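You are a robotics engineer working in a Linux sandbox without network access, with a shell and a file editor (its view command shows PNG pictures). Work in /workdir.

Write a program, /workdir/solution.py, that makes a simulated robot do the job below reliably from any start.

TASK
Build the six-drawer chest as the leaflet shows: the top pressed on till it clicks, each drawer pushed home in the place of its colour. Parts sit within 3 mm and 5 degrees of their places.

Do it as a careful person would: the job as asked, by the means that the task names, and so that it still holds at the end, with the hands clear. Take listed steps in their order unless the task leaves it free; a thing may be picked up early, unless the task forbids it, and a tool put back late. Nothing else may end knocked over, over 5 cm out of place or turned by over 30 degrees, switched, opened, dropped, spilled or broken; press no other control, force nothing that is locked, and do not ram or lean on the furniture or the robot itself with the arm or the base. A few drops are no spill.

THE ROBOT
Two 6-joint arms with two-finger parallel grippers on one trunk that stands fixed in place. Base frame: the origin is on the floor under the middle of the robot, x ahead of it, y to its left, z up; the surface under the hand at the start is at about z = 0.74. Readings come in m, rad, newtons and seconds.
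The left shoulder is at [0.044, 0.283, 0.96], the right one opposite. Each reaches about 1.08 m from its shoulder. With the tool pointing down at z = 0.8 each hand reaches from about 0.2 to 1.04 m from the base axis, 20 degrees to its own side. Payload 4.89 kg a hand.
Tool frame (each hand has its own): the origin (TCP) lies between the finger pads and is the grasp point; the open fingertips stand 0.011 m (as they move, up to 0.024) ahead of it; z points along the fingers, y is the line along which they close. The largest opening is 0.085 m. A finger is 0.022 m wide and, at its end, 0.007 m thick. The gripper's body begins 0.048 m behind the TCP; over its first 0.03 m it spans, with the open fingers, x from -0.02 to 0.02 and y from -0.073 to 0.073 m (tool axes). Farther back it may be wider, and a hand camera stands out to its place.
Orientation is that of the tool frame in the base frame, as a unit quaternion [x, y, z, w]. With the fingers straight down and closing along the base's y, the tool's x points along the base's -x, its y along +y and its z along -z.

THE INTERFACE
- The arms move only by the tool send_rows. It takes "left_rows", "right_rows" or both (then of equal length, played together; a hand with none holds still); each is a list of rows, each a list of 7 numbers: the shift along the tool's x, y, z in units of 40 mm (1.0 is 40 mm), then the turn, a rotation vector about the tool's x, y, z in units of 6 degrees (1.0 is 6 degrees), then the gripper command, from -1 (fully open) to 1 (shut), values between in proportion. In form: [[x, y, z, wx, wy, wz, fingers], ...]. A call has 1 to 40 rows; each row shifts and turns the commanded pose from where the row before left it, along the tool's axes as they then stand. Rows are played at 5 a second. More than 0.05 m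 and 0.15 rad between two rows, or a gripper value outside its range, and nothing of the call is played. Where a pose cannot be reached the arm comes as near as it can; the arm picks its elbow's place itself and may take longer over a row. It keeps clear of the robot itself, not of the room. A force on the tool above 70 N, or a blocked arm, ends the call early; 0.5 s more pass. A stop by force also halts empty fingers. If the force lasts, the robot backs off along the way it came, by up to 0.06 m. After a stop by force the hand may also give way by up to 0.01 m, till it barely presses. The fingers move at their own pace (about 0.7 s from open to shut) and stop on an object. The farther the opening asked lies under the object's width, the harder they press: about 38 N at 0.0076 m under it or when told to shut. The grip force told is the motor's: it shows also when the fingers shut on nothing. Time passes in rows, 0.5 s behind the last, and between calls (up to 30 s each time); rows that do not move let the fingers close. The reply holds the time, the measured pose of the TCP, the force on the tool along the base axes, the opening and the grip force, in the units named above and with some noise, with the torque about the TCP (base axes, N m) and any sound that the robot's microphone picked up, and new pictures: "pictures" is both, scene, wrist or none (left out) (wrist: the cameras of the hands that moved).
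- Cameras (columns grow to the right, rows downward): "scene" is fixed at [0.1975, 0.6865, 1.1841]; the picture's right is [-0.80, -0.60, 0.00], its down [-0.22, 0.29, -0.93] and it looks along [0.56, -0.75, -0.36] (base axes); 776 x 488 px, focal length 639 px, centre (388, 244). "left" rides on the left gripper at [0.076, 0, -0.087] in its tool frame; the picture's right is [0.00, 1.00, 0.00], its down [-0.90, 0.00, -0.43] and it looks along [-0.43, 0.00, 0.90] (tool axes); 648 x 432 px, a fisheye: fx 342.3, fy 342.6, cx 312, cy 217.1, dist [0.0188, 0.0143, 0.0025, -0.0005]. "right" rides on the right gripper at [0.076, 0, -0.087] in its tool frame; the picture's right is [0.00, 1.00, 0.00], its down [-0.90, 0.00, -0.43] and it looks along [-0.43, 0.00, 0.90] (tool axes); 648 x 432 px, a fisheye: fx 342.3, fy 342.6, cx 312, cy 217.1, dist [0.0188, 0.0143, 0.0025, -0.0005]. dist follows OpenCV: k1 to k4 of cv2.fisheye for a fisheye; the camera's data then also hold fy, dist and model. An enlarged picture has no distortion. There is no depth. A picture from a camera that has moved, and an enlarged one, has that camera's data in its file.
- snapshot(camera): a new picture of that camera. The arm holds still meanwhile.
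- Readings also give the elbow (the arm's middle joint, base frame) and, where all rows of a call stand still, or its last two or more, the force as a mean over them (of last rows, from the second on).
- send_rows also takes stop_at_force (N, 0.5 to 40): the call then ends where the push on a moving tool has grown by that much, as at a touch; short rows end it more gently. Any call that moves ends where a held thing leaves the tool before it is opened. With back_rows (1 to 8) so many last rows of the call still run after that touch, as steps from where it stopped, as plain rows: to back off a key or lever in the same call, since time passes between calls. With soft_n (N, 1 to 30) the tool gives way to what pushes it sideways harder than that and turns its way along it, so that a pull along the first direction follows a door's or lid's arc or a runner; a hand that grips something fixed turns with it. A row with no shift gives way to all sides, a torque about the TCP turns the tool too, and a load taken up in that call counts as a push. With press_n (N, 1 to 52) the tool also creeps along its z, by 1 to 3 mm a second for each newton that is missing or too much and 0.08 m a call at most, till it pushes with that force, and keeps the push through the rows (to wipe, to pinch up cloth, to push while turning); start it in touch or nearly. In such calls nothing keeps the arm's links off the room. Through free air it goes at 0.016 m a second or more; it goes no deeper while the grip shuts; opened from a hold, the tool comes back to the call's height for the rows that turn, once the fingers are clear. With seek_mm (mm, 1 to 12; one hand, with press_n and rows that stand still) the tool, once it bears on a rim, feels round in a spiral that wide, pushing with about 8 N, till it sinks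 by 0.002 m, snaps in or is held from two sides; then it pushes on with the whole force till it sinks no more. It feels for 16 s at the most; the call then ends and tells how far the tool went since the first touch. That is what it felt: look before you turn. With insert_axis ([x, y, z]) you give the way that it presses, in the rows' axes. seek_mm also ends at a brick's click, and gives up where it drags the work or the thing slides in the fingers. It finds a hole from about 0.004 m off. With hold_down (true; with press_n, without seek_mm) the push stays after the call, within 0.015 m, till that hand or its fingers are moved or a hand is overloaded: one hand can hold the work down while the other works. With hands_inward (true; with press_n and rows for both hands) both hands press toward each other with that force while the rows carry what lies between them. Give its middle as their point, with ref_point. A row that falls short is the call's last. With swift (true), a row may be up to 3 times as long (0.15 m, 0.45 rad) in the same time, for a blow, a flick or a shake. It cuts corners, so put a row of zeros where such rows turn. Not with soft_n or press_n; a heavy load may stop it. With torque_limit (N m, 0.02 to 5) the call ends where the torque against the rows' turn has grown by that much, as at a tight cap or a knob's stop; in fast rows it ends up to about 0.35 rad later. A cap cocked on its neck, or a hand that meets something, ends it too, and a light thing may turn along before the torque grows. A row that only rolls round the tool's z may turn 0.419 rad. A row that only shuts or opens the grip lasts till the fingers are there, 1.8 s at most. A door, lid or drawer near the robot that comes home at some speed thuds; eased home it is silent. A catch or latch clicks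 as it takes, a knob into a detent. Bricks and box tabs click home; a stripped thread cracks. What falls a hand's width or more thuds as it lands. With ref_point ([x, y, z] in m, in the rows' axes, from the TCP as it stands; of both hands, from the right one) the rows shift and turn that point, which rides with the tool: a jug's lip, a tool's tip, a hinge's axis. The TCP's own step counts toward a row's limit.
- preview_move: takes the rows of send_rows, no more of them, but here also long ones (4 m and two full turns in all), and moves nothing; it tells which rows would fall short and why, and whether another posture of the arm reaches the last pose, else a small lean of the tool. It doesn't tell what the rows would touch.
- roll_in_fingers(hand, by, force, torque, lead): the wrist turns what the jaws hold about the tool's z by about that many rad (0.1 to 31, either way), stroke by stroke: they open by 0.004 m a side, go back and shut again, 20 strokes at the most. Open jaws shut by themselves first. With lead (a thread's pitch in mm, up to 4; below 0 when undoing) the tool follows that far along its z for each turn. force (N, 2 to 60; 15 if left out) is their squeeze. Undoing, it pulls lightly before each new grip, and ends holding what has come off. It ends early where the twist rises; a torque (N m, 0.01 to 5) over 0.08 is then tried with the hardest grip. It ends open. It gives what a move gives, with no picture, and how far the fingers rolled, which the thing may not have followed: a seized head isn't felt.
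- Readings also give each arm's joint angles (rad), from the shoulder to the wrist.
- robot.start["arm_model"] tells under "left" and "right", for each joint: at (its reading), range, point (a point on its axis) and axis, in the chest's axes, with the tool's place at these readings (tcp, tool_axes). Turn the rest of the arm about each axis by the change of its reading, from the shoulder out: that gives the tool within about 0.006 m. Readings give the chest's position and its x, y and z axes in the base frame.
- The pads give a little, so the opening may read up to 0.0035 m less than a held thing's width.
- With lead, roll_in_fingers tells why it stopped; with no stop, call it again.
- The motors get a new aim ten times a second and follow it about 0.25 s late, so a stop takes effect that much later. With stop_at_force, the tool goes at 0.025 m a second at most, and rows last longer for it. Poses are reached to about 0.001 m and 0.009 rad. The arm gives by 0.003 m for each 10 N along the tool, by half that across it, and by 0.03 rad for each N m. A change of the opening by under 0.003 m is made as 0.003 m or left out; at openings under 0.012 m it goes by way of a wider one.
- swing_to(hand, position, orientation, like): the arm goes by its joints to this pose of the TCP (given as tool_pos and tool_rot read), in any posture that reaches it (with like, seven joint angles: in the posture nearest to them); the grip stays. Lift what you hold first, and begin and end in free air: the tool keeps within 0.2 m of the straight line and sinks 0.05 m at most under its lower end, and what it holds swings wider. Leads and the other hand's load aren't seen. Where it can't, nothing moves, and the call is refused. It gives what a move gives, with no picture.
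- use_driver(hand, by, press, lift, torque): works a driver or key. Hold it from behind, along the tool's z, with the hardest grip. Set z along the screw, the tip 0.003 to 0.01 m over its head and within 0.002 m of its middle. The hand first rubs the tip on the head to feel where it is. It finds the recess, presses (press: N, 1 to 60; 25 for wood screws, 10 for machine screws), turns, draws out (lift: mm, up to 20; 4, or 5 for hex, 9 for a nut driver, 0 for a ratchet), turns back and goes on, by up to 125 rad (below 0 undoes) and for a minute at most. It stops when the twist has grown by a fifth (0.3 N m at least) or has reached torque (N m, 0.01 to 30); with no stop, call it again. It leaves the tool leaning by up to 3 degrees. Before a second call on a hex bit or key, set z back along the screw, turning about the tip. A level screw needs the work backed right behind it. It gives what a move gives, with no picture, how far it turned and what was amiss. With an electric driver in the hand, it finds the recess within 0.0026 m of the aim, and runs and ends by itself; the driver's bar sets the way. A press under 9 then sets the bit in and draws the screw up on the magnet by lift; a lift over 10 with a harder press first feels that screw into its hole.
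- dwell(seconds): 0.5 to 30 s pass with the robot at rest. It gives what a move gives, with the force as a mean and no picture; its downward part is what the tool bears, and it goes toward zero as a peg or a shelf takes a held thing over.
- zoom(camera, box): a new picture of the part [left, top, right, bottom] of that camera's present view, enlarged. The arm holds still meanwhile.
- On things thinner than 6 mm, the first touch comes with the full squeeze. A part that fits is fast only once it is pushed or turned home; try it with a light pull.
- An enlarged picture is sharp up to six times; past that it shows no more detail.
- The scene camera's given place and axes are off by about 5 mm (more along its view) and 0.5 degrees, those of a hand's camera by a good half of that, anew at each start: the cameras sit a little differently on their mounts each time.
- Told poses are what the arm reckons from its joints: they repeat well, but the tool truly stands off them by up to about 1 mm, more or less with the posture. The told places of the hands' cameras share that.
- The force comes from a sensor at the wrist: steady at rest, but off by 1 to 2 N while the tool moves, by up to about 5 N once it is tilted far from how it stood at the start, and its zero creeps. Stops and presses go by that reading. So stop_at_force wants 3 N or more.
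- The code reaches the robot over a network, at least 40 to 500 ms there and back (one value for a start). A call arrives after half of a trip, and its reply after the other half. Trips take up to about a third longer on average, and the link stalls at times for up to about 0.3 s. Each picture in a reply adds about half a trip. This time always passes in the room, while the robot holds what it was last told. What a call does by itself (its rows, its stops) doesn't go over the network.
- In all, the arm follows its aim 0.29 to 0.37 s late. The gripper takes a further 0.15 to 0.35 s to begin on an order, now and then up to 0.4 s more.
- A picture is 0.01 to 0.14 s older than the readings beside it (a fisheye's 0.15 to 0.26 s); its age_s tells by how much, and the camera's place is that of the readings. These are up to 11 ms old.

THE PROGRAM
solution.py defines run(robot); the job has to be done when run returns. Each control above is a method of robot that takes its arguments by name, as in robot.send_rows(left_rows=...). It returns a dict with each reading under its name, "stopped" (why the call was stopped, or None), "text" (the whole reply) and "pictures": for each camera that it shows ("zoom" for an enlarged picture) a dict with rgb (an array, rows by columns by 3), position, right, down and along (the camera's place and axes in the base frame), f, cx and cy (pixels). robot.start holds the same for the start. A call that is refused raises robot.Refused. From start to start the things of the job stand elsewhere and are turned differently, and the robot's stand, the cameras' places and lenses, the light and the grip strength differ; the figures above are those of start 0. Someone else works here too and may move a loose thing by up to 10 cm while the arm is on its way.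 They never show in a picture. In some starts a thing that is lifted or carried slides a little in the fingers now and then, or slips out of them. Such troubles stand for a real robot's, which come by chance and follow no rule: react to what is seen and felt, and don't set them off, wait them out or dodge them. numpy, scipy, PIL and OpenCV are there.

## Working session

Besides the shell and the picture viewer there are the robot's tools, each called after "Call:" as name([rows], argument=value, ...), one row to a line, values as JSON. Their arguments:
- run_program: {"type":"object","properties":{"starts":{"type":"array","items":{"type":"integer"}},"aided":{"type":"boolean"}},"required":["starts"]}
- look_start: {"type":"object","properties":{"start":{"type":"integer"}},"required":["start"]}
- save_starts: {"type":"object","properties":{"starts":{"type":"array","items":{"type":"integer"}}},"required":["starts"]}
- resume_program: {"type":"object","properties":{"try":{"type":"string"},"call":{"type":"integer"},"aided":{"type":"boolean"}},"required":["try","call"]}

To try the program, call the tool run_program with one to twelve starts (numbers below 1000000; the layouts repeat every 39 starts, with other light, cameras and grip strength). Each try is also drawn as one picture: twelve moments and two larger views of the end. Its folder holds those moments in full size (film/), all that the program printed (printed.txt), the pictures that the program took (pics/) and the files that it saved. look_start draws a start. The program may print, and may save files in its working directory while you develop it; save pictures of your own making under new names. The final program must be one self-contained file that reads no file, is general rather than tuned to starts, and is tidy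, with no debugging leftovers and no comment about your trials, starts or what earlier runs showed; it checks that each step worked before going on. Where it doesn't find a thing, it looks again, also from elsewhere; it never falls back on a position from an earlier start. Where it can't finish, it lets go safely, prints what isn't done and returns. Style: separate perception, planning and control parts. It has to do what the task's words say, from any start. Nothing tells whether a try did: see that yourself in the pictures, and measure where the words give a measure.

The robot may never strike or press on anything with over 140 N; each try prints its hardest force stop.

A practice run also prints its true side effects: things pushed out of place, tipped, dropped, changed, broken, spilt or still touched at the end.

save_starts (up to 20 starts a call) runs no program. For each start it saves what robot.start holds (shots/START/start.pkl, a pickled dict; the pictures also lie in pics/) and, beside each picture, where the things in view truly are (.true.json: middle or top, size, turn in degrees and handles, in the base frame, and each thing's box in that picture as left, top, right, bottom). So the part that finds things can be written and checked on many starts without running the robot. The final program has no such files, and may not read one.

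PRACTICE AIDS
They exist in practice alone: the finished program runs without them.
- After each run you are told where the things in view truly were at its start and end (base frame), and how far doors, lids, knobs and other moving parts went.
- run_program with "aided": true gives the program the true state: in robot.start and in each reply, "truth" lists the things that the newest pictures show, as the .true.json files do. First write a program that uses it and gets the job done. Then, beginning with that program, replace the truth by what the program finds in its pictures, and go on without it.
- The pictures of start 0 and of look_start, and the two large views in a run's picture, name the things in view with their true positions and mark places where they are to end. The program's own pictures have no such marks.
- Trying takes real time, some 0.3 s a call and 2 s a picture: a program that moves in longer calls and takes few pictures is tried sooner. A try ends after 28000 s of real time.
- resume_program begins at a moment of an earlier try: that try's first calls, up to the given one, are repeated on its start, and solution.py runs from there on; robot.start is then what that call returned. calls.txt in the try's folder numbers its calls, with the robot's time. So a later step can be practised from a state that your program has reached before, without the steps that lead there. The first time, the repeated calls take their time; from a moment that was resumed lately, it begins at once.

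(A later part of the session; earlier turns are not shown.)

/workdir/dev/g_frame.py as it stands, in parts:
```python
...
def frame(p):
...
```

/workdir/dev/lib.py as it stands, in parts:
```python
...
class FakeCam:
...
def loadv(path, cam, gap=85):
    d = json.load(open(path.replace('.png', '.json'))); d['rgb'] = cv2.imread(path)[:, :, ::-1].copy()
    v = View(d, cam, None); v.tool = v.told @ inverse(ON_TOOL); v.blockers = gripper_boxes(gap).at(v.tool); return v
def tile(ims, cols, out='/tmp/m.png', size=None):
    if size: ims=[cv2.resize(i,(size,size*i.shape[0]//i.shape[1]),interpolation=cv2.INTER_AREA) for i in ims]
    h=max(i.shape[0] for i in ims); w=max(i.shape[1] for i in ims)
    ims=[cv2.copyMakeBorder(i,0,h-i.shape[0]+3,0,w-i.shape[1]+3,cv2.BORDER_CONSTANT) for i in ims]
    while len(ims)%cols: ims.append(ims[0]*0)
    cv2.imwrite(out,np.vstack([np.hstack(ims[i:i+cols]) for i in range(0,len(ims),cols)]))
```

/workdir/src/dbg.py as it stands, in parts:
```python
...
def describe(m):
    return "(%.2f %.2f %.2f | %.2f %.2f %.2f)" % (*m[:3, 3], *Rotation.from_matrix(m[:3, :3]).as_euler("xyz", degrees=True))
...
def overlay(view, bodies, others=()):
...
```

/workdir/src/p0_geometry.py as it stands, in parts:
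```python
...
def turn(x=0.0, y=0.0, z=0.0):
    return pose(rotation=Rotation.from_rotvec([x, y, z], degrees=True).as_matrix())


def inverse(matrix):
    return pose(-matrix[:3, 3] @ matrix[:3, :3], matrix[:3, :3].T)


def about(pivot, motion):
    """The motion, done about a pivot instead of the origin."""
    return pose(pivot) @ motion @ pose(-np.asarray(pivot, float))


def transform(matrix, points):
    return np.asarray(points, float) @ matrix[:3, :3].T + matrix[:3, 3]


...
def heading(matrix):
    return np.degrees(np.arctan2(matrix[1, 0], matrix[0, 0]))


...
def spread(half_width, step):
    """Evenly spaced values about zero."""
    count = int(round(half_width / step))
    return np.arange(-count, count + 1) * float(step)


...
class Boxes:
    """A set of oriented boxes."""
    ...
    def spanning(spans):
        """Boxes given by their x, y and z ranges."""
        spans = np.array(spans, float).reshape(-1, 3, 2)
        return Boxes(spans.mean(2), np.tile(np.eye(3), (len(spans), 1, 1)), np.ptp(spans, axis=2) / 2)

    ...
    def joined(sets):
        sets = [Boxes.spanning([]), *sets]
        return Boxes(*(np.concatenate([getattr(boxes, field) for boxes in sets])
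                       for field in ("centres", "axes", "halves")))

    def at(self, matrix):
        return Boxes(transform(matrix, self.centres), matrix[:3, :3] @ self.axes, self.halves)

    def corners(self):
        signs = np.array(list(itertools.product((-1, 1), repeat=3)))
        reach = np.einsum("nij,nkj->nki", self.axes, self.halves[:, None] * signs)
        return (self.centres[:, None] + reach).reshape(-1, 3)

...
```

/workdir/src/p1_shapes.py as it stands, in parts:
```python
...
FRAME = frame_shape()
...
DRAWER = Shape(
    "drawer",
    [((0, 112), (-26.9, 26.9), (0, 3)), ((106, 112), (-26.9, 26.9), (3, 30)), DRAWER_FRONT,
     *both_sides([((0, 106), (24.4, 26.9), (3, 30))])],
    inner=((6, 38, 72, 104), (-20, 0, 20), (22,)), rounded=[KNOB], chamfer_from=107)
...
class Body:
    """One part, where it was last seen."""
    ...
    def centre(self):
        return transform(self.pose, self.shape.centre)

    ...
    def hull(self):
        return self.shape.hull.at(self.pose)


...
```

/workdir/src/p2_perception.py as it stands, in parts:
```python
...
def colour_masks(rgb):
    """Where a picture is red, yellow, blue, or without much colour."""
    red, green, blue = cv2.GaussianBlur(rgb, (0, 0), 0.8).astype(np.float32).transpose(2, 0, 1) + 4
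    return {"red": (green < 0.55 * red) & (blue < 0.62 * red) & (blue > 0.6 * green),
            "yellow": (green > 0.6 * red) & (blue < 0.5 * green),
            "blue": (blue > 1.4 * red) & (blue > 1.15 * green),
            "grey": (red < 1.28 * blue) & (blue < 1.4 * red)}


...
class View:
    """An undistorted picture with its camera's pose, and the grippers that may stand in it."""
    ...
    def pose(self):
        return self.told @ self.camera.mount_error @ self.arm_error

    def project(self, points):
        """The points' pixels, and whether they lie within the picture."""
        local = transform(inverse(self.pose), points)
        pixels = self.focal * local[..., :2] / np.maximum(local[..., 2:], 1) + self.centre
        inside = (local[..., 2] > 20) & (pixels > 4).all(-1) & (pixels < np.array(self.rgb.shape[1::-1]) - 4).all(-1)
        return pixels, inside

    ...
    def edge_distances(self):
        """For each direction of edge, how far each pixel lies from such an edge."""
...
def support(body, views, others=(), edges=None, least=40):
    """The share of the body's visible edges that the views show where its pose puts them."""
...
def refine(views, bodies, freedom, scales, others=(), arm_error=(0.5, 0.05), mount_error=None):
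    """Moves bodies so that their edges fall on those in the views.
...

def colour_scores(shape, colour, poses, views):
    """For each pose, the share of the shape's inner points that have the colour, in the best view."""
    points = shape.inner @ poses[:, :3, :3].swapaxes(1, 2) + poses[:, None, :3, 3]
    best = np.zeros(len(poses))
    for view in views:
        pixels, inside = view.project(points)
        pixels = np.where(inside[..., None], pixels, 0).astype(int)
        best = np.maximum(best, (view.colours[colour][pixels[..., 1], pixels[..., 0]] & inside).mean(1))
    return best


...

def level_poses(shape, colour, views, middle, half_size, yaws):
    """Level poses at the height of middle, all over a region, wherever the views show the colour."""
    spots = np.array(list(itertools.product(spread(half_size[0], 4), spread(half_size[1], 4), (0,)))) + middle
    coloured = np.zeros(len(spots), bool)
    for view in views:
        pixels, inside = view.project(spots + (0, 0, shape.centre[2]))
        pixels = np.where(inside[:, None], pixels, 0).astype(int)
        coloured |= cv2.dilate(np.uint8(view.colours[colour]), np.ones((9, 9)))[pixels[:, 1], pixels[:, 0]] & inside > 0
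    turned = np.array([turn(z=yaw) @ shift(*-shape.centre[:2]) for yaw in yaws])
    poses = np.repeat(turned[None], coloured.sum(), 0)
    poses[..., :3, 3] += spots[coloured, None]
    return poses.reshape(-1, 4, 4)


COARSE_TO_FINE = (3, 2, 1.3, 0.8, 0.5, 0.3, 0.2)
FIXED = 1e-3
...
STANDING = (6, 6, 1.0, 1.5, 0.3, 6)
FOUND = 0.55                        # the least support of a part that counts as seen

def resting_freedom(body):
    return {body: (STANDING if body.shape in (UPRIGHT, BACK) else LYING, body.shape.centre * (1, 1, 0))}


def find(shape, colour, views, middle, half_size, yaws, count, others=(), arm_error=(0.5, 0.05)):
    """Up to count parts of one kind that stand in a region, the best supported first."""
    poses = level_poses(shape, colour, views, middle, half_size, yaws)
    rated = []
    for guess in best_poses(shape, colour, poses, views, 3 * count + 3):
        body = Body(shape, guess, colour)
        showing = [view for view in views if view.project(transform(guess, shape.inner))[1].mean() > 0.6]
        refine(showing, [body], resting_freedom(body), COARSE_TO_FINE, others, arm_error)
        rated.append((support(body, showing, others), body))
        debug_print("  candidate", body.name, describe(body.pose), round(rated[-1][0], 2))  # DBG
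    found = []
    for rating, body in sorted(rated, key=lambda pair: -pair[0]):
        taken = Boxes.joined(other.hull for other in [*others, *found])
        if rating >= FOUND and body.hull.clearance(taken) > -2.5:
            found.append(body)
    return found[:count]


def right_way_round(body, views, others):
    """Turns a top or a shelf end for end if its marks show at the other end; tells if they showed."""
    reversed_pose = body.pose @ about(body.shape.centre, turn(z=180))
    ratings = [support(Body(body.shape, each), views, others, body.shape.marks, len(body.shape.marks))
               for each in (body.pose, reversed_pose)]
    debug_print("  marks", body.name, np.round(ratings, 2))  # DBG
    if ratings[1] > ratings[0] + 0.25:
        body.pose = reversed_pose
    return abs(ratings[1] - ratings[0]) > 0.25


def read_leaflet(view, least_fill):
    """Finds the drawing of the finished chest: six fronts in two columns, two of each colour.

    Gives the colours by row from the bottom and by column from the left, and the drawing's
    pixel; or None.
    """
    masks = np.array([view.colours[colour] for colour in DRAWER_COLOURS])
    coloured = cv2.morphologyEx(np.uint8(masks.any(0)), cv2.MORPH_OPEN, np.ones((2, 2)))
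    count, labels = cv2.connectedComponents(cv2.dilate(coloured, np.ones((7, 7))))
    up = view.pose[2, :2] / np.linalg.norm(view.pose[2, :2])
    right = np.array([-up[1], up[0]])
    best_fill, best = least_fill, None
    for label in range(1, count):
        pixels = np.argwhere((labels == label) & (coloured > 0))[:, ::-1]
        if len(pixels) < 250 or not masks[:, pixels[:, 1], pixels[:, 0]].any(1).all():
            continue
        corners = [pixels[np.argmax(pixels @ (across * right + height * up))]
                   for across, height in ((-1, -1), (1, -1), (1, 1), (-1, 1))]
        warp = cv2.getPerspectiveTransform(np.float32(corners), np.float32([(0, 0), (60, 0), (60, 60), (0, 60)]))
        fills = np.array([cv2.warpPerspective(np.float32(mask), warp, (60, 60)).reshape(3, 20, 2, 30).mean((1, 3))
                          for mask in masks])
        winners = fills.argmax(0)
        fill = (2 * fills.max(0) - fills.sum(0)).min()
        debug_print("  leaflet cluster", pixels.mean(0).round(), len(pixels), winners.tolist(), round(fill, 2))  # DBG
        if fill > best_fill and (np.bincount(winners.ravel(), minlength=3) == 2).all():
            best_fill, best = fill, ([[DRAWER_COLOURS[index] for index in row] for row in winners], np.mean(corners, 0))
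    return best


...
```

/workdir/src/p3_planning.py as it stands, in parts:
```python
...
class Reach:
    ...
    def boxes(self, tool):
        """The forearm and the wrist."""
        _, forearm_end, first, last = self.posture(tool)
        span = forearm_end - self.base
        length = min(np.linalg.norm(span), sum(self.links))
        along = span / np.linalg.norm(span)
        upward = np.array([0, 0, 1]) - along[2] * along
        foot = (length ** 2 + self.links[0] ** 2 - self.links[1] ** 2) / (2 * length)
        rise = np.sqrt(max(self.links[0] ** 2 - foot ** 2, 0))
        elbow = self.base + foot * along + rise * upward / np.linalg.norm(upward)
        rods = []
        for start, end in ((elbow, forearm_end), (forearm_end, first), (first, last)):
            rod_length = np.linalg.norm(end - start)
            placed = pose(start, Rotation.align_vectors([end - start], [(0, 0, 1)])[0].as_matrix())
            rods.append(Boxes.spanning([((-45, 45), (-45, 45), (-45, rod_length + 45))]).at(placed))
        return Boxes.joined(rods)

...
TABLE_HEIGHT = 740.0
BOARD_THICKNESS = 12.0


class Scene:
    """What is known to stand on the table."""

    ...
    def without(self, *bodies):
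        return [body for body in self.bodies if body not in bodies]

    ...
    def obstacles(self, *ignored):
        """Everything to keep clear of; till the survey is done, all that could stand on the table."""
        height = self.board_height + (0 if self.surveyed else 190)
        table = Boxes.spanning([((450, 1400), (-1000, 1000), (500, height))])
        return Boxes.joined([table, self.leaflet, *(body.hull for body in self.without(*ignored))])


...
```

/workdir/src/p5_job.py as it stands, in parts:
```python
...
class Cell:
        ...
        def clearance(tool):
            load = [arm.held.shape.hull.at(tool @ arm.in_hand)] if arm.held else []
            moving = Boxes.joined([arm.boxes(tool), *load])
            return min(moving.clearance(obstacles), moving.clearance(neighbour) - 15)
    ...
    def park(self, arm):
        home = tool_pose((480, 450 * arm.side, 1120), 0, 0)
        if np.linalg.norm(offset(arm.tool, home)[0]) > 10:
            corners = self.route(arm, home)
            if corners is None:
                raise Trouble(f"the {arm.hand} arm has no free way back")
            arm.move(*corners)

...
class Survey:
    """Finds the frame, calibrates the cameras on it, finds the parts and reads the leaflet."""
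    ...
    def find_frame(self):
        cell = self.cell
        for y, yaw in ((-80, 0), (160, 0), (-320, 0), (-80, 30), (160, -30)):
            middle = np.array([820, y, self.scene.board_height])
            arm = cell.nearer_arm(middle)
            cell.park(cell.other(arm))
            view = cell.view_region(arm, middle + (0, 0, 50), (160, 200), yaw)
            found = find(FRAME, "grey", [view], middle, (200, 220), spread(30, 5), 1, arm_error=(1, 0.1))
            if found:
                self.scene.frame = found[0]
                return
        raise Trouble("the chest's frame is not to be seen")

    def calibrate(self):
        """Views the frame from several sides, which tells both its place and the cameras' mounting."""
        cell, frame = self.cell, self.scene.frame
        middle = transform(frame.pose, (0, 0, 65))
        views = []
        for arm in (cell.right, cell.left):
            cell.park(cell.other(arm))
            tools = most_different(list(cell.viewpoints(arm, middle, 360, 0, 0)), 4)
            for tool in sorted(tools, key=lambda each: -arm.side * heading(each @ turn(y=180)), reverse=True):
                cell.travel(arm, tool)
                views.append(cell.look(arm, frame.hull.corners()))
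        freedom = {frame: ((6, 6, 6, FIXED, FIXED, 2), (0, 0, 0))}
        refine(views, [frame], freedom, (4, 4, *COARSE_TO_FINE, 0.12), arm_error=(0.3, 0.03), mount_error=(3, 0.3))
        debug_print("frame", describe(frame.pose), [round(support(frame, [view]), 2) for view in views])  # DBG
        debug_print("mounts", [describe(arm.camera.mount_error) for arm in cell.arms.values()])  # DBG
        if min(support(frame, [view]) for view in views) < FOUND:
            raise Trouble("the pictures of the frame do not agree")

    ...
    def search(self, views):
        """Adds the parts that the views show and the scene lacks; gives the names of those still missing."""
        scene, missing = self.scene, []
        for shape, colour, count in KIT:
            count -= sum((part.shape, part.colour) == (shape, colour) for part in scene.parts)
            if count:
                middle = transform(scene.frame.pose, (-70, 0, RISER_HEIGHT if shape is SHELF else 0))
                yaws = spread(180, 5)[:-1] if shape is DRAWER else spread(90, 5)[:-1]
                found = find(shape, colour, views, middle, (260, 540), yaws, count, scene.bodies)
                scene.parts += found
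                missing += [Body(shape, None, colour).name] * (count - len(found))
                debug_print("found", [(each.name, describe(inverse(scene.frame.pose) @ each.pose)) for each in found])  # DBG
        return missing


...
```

```bash
cd /workdir && python3 - <<'EOF'
import re
s=open('src/p2_perception.py').read()
s=s.replace('''    return {"red": (green < 0.55 * red) & (blue < 0.62 * red) & (blue > 0.6 * green),
            "yellow": (green > 0.6 * red) & (blue < 0.5 * green),
            "blue": (blue > 1.4 * red) & (blue > 1.15 * green),
            "grey": (red < 1.28 * blue) & (blue < 1.4 * red)}''','''    return {"red": (red > 1.55 * green) & (blue > 0.6 * green) & (red > 1.4 * blue),
            "yellow": (red < 1.7 * green) & (blue < 0.58 * green),
            "blue": (blue > 1.3 * red) & (blue > 1.15 * green),
            "grey": (red < 1.3 * blue) & (blue < 1.45 * red)}''')
a=s.index('def colour_scores'); b=s.index('def level_poses')
s=s[:a]+'''def placed(points, poses):
    """The points under each of many poses."""
    return points @ poses[:, :3, :3].swapaxes(1, 2) + poses[:, None, :3, 3]


def colour_scores(shape, colour, poses, view):
    """For each pose, the share of the shape's inner points that have the colour."""
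    pixels, inside = view.project(placed(shape.inner, poses))
    pixels = np.where(inside[..., None], pixels, 0).astype(int)
    return (view.colours[colour][pixels[..., 1], pixels[..., 0]] & inside).mean(1)


def outline_scores(outline, poses, view, tolerance):
    """For each pose, how much of the outline lies within tolerance of an edge that runs the same way."""
    pixels, inside = view.project(placed(outline[:, :3], poses))
    along = view.project(placed(outline[:, :3] + outline[:, 3:6], poses))[0] - pixels
    rays = (view.pose[:3, 3] - poses[:, None, :3, 3]) @ poses[:, :3, :3] - outline[:, :3]
    facing = np.einsum("npk,pfk->npf", rays, outline[:, 6:12].reshape(-1, 2, 3)).max(2) > 0
    direction = np.rint(np.arctan2(along[..., 1], along[..., 0]) / np.pi * View.DIRECTIONS).astype(int)
    pixels = np.where(inside[..., None], pixels, 0).astype(int)
    apart = view.edge_distances()[direction % View.DIRECTIONS, pixels[..., 1], pixels[..., 0]]
    apart = apart * np.linalg.norm(rays[:, :1], axis=2) / view.focal
    return (np.exp(-0.5 * (apart / tolerance) ** 2) * (inside & facing)).sum(1) / (facing.sum(1) + 1)


def rank_poses(shape, colour, poses, views, tolerance=2.5):
    """The more promising of many poses, best first; each is judged by the view that suits it best."""
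    def scores(score):
        best = np.zeros(len(poses))
        for view in views:
            shown = np.flatnonzero(view.project(placed(shape.centre[None], poses)[:, 0])[1])
            for batch in np.array_split(shown, len(shown) // 2000 + 1):
                best[batch] = np.maximum(best[batch], score(poses[batch], view))
        return best

    poses = poses[scores(lambda batch, view: colour_scores(shape, colour, batch, view)) >= 0.6]
    for points, keep in ((24, 6000), (200, 6000)):
        order = np.argsort(-scores(lambda batch, view: outline_scores(shape.outline[:points], batch, view, tolerance)))
        poses = poses[order[:keep]]
    return poses


'''+s[b:]
a=s.index('def find(shape'); b=s.index('def right_way_round')
s=s[:a]+'''def showing(body, views):
    return [view for view in views if view.project(transform(body.pose, body.shape.inner))[1].mean() > 0.6]


def fit_resting(body, views, others, arm_error=(0.5, 0.05)):
    """Refines the pose of a part that rests on the board; gives its support."""
    views = showing(body, views)
    refine(views, [body], resting_freedom(body), COARSE_TO_FINE, others, arm_error)
    return support(body, views, others)


def find(shape, colour, views, poses, count, others=(), arm_error=(0.5, 0.05)):
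    """Up to count parts of one kind that stand near any of the poses, where no other part does."""
    def outside(body):
        low, high = body.shape.inner.min(0)[:2] - 20, body.shape.inner.max(0)[:2] + 20
        centres = transform(inverse(body.pose), placed(shape.centre[None], poses)[:, 0])[:, :2]
        return poses[((centres < low) | (centres > high)).any(1)]

    for other in others:
        poses = outside(other)
    poses, found = rank_poses(shape, colour, poses, views), []
    for _ in range(count + 5):
        if len(found) == count or not len(poses):
            break
        guesses = [Body(shape, poses[0], colour)]
        if shape is DRAWER:
            guesses += [Body(shape, poses[0] @ about(shape.centre + (x, 0, 0), turn(z=180)), colour) for x in (-1.5, 1)]
        ratings = [fit_resting(guess, views, [*others, *found], arm_error) for guess in guesses]
        body = guesses[np.argmax(ratings)]
        debug_print("  candidate", body.name, describe(body.pose), np.round(ratings, 2))  # DBG
        if max(ratings) >= FOUND and body.hull.clearance(Boxes.joined(each.hull for each in [*others, *found])) > -3:
            found.append(body)
            poses = outside(body)
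        else:
            ends = placed(shape.inner[[0, -1]], poses)
            poses = poses[np.linalg.norm(ends - ends[0], axis=2).max(1) > 12]
    return found


'''+s[b:]
s=s.replace('''    count, labels = cv2.connectedComponents(cv2.dilate(coloured, np.ones((7, 7))))''','''    joint = int(view.focal / 100) + 1
    count, labels = cv2.connectedComponents(cv2.dilate(coloured, np.ones((joint, joint))))''')
s=s.replace('''        warp = cv2.getPersp''','''        if not 0.8 < np.linalg.norm(corners[1] - corners[0]) / (np.linalg.norm(corners[3] - corners[0]) + 1) < 2.2:
            continue
        warp = cv2.getPersp''')
s=s.replace("FOUND = 0.55  ","FOUND = 0.6   ")
open('src/p2_perception.py','w').write(s)

s=open('src/p3_planning.py').read()
s=s.replace('''BOARD_THICKNESS = 12.0
''','''BOARD_THICKNESS = 12.0
# The bench stands in a corner: the two walls and the window with its sill, relative to the frame.
ROOM = Boxes.spanning([((-2000, 600), (-900, -715), (-750, 1500)), ((420, 600), (-900, 1500), (-750, 1500)),
                       ((-2000, -450), (-715, -505), (530, 1500))])
''')
s=s.replace('''        return Boxes.joined([table, self.leaflet, *(body.hull for body in self.without(*ignored))])''','''        room = [ROOM.at(self.frame.pose)] if self.frame else []
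        return Boxes.joined([table, self.leaflet, *room, *(body.hull for body in self.without(*ignored))])''')
s=s.replace("(-45, rod_length + 45))","(-55, rod_length + 45))")
open('src/p3_planning.py','w').write(s)

s=open('src/p5_job.py').read()
s=s.replace("(480, 450 * arm.side, 1120)","(440, 330 * arm.side, 1120)")
s=s.replace('''((-80, 0), (160, 0), (-320, 0), (-80, 30), (160, -30))''','''((-80, 0), (160, 0), (-260, 0), (-80, 30), (160, -30))''')
s=s.replace('''            found = find(FRAME, "grey", [view], middle, (200, 220), spread(30, 5), 1, arm_error=(1, 0.1))''','''            poses = level_poses(FRAME, "grey", [view], middle, (160, 200), spread(20, 5))
            found = find(FRAME, "grey", [view], poses, 1, arm_error=(3, 0.3))''')
s=s.replace("mount_error=(3, 0.3)","mount_error=(6, 0.4)")
s=s.replace('''                yaws = spread(180, 5)[:-1] if shape is DRAWER else spread(90, 5)[:-1]
                found = find(shape, colour, views, middle, (260, 540), yaws, count, scene.bodies)
''','''                found = []
                for yaws in (spread(180, 5)[:-1],) if shape is DRAWER else (spread(15, 5), spread(90, 5)[:-1]):
                    if len(found) < count:
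                        poses = level_poses(shape, colour, views, middle, (220, 520), heading(scene.frame.pose) + yaws)
                        found += find(shape, colour, views, poses, count - len(found), scene.bodies + found)
''')
open('src/p5_job.py','w').write(s)
EOF
cat >> dev/lib.py <<'EOF'
def debug_print(*a): print(*a)
def zooms(run): return sorted(glob.glob(f'/workdir/runs/{run}/pics/*_zoom.png'))
EOF
cat > /tmp/t.py <<'EOF'
exec(open('/workdir/dev/lib.py').read())
quiet=lambda *a:None
for run,ns in (('008_start1',-5),('008_start11',-20),('008_start19',-5)):
    Z=zooms(run); L,R=FakeCam(),FakeCam(); t=time.time()
    v=loadv(Z[0],R); debug_print=quiet
    f=find(FRAME,'grey',[v],level_poses(FRAME,'grey',[v],np.array([820,-80,752]),(160,200),spread(20,5)),1,arm_error=(3,.3))[0]
    vs=[loadv(z,R) for z in Z[1:5]]+[loadv(z,L) for z in Z[5:9]]
    refine(vs,[f],{f:((6,6,6,FIXED,FIXED,2),(0,0,0))},(4,4,*COARSE_TO_FINE,0.12),arm_error=(0.3,0.03),mount_error=(6,0.4))
    print(run,describe(f.pose),describe(L.mount_error),describe(R.mount_error),round(time.time()-t))
    for z in Z[9:ns]:
        r=read_leaflet(loadv(z,R),0.25); print(r and ''.join(c[0] for row in r[0] for c in row),end=' ')
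    S=Z[ns:][:5]; vs=[loadv(z,R) for z in S[:3]]+[loadv(z,L) for z in S[3:]]
    class C: scene=Scene()
    C.scene.frame=f; C.scene.parts=[]
    debug_print=lambda *a: print(*a[1:],round(time.time()-t)) if 'cand' in a[0] and (max(a[3])<0.8 or len(a[3])>1) else None
    print(Survey(C).search(vs),time.time()-t)
    if run=='008_start11': tile([overlay(v,C.scene.parts,[f]) for v in vs],3,size=430)
EOF
python3 /tmp/t.py
```

```text
008_start1 (866.09 -119.70 753.04 | 0.00 -0.00 0.11) (-0.16 -0.04 -1.03 | 0.17 0.11 -0.13) (3.63 -0.03 8.84 | 0.37 -0.24 -0.01) 4
ybbrry ybbrry ybbrry ybbrry ybbrry ybbrry ybbrry ybbrry upright (899.98 40.07 753.22 | -0.13 -0.07 -0.00) [0.78] 8
shelf (846.98 68.87 764.97 | 0.00 0.00 0.13) [0.75] 16
shelf (627.44 -291.39 765.95 | -0.00 -0.00 -0.30) [0.77] 16
red drawer (850.98 -269.61 753.58 | -0.00 -0.00 0.11) [0.89 0.68 0.68] 18
red drawer (720.36 -517.03 753.52 | -0.00 0.00 142.83) [0.94 0.7  0.74] 18
yellow drawer (681.75 -361.65 753.54 | 0.00 -0.00 0.07) [0.95 0.73 0.74] 20
yellow drawer (851.16 -361.28 753.54 | -0.00 -0.00 0.10) [0.97 0.76 0.76] 20
blue drawer (846.64 -487.63 753.45 | -0.00 -0.00 -6.13) [0.94 0.7  0.7 ] 21
['blue drawer'] 21.4905686378479
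008_start11 (816.27 -119.77 753.28 | -0.00 0.00 -0.05) (-1.23 -1.22 -0.58 | 0.28 -0.28 0.22) (1.35 1.46 0.54 | -0.09 0.13 -0.10) 3
ybbrry ybbrry ybbrry upright (957.43 -534.52 752.74 | 2.60 -0.05 -8.69) [0.3] 5
upright (875.05 -190.70 753.58 | 0.70 0.05 15.82) [0.36] 5
upright (903.30 -185.57 753.24 | 1.63 -0.01 2.28) [0.3] 5
upright (917.12 -177.37 753.28 | 0.39 -0.00 13.65) [0.15] 5
upright (880.40 -191.29 753.80 | 0.19 -0.08 5.08) [0.33] 5
upright (904.54 -178.21 753.53 | 0.02 0.01 12.20) [0.36] 5
upright (871.48 -191.82 753.43 | 0.79 -0.05 15.10) [0.3] 5
upright (950.45 -532.95 752.85 | 2.79 -0.32 -9.02) [0.28] 5
upright (957.43 -534.52 752.74 | 2.60 -0.05 -8.69) [0.3] 7
upright (875.05 -190.70 753.58 | 0.70 0.05 15.82) [0.36] 7
upright (903.30 -185.57 753.24 | 1.63 -0.01 2.28) [0.3] 7
upright (917.12 -177.37 753.28 | 0.39 -0.00 13.65) [0.15] 7
upright (882.40 -186.84 753.31 | 1.02 -0.03 19.08) [0.3] 7
upright (880.40 -191.29 753.80 | 0.19 -0.08 5.08) [0.33] 7
upright (904.54 -178.21 753.53 | 0.02 0.01 12.20) [0.36] 7
upright (950.45 -532.95 752.85 | 2.79 -0.32 -9.02) [0.28] 7
back sheet (917.68 -178.06 753.30 | 0.03 -0.04 10.90) [0.37] 8
back sheet (953.56 -169.10 753.27 | 1.42 -0.07 9.13) [0.18] 8
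back sheet (943.22 -178.60 753.34 | -2.64 -0.10 -0.81) [0.16] 8
back sheet (919.15 -239.81 753.11 | -1.89 0.05 -4.07) [0.24] 8
back sheet (933.48 -194.90 753.43 | 0.10 0.06 -7.92) [0.41] 8
back sheet (916.33 -173.95 753.35 | 2.13 -0.03 11.14) [0.27] 8
back sheet (920.86 -177.67 753.39 | -0.05 -0.04 10.62) [0.37] 10
back sheet (953.56 -169.10 753.27 | 1.42 -0.07 9.13) [0.18] 10
back sheet (916.33 -173.95 753.35 | 2.13 -0.03 11.14) [0.27] 10
back sheet (941.64 -194.17 753.23 | 0.99 0.06 -8.02) [0.26] 10
back sheet (919.15 -239.81 753.11 | -1.89 0.05 -4.07) [0.24] 10
back sheet (932.35 -209.06 753.27 | 0.72 0.10 -24.85) [0.25] 10
top (966.77 -271.15 753.05 | -0.00 0.00 7.71) [0.31] 11
top (964.49 -258.56 753.84 | -0.00 -0.00 9.32) [0.25] 11
top (965.64 -267.59 753.95 | -0.00 -0.00 8.86) [0.31] 11
top (940.03 -94.88 753.31 | -0.00 0.00 1.17) [0.02] 11
top (963.77 -252.64 753.44 | -0.00 0.00 9.57) [0.26] 11
top (941.02 -113.07 753.35 | -0.00 -0.00 4.73) [0.18] 11
top (966.76 -271.14 752.99 | -0.00 0.00 7.67) [0.32] 12
top (941.23 -232.02 753.50 | 0.00 -0.00 -94.87) [0.2] 12
top (940.03 -94.88 753.31 | -0.00 0.00 1.17) [0.02] 12
top (963.97 -252.66 753.16 | 0.00 0.00 9.52) [0.25] 12
top (962.03 -246.65 753.20 | -0.00 0.00 13.05) [0.19] 12
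top (955.03 -110.31 753.40 | 0.00 -0.00 -90.76) [0.09] 12
shelf (864.02 -213.17 765.07 | 0.00 -0.00 18.50) [0.25] 13
shelf (856.97 -212.98 765.38 | -0.00 0.00 9.47) [0.26] 13
shelf (858.72 -207.16 765.15 | -0.00 -0.00 -7.83) [0.2] 13
shelf (870.72 -151.13 765.20 | 0.00 -0.00 -0.62) [0.25] 13
shelf (873.51 -172.72 765.26 | -0.00 -0.00 5.56) [0.3] 13
shelf (894.62 -225.35 765.37 | 0.00 0.00 4.88) [0.23] 13
shelf (877.73 -207.09 765.31 | -0.00 -0.00 12.03) [0.17] 13
shelf (914.38 -222.23 765.17 | 0.00 0.00 3.04) [0.26] 13
shelf (837.64 -176.44 765.42 | 0.00 -0.00 5.30) [0.29] 13
shelf (864.19 -213.13 765.10 | 0.00 -0.00 19.15) [0.25] 14
shelf (943.98 -531.30 765.33 | -0.00 0.00 89.83) [0.45] 14
shelf (859.13 -210.00 765.24 | 0.00 0.00 10.18) [0.22] 14
shelf (859.87 -212.75 765.06 | 0.00 -0.00 9.63) [0.24] 14
shelf (935.05 -194.96 765.36 | 0.00 -0.00 -82.48) [0.38] 14
shelf (934.32 -177.16 765.30 | 0.00 -0.00 -84.43) [0.22] 14
shelf (944.24 -413.64 765.23 | -0.00 0.00 -89.99) [0.49] 14
shelf (944.08 -426.74 765.48 | -0.00 -0.00 -90.06) [0.45] 14
shelf (881.25 -151.02 765.08 | 0.00 -0.00 46.20) [0.12] 14
red drawer (901.23 -256.18 751.76 | -0.00 -0.00 -170.15) [0.98 0.92 0.91] 14
blue drawer (809.94 -488.98 753.53 | -0.00 -0.00 -32.68) [0.79 0.96 0.85] 15
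['upright', 'upright', 'upright', 'back sheet', 'top', 'shelf', 'shelf', 'shelf', 'shelf', 'red drawer', 'yellow drawer', 'yellow drawer', 'blue drawer'] 14.610461473464966
008_start19 (816.23 -70.24 752.81 | 0.00 -0.00 -0.06) (0.93 -4.56 -2.40 | -0.04 -0.11 -0.09) (-0.84 -2.13 5.36 | -0.06 -0.21 -0.28) 3
ybbrry ybbrry ybbrry ybbrry ybbrry ybbrry upright (850.13 89.50 752.92 | -0.11 -0.05 -0.13) [0.74] 6
upright (850.14 213.71 753.01 | 0.10 -0.05 -0.01) [0.79] 6
upright (850.58 151.75 752.69 | 0.06 -0.08 0.12) [0.79] 6
shelf (797.63 119.16 764.30 | -0.00 -0.00 -0.74) [0.72] 12
red drawer (801.40 -220.41 753.10 | 0.00 -0.00 -0.08) [0.9  0.69 0.69] 14
red drawer (724.31 -377.59 753.20 | 0.00 0.00 169.00) [0.91 0.72 0.7 ] 14
yellow drawer (652.92 -259.34 753.42 | 0.00 -0.00 4.78) [0.96 0.73 0.74] 16
yellow drawer (904.88 -311.07 752.91 | 0.00 -0.00 176.34) [0.87 0.74 0.75] 16
blue drawer (737.26 -494.85 753.24 | -0.00 -0.00 0.18) [0.92 0.73 0.74] 18
blue drawer (801.30 -404.16 752.88 | 0.00 -0.00 0.03) [0.89 0.66 0.66] 18
[] 18.267138719558716
```

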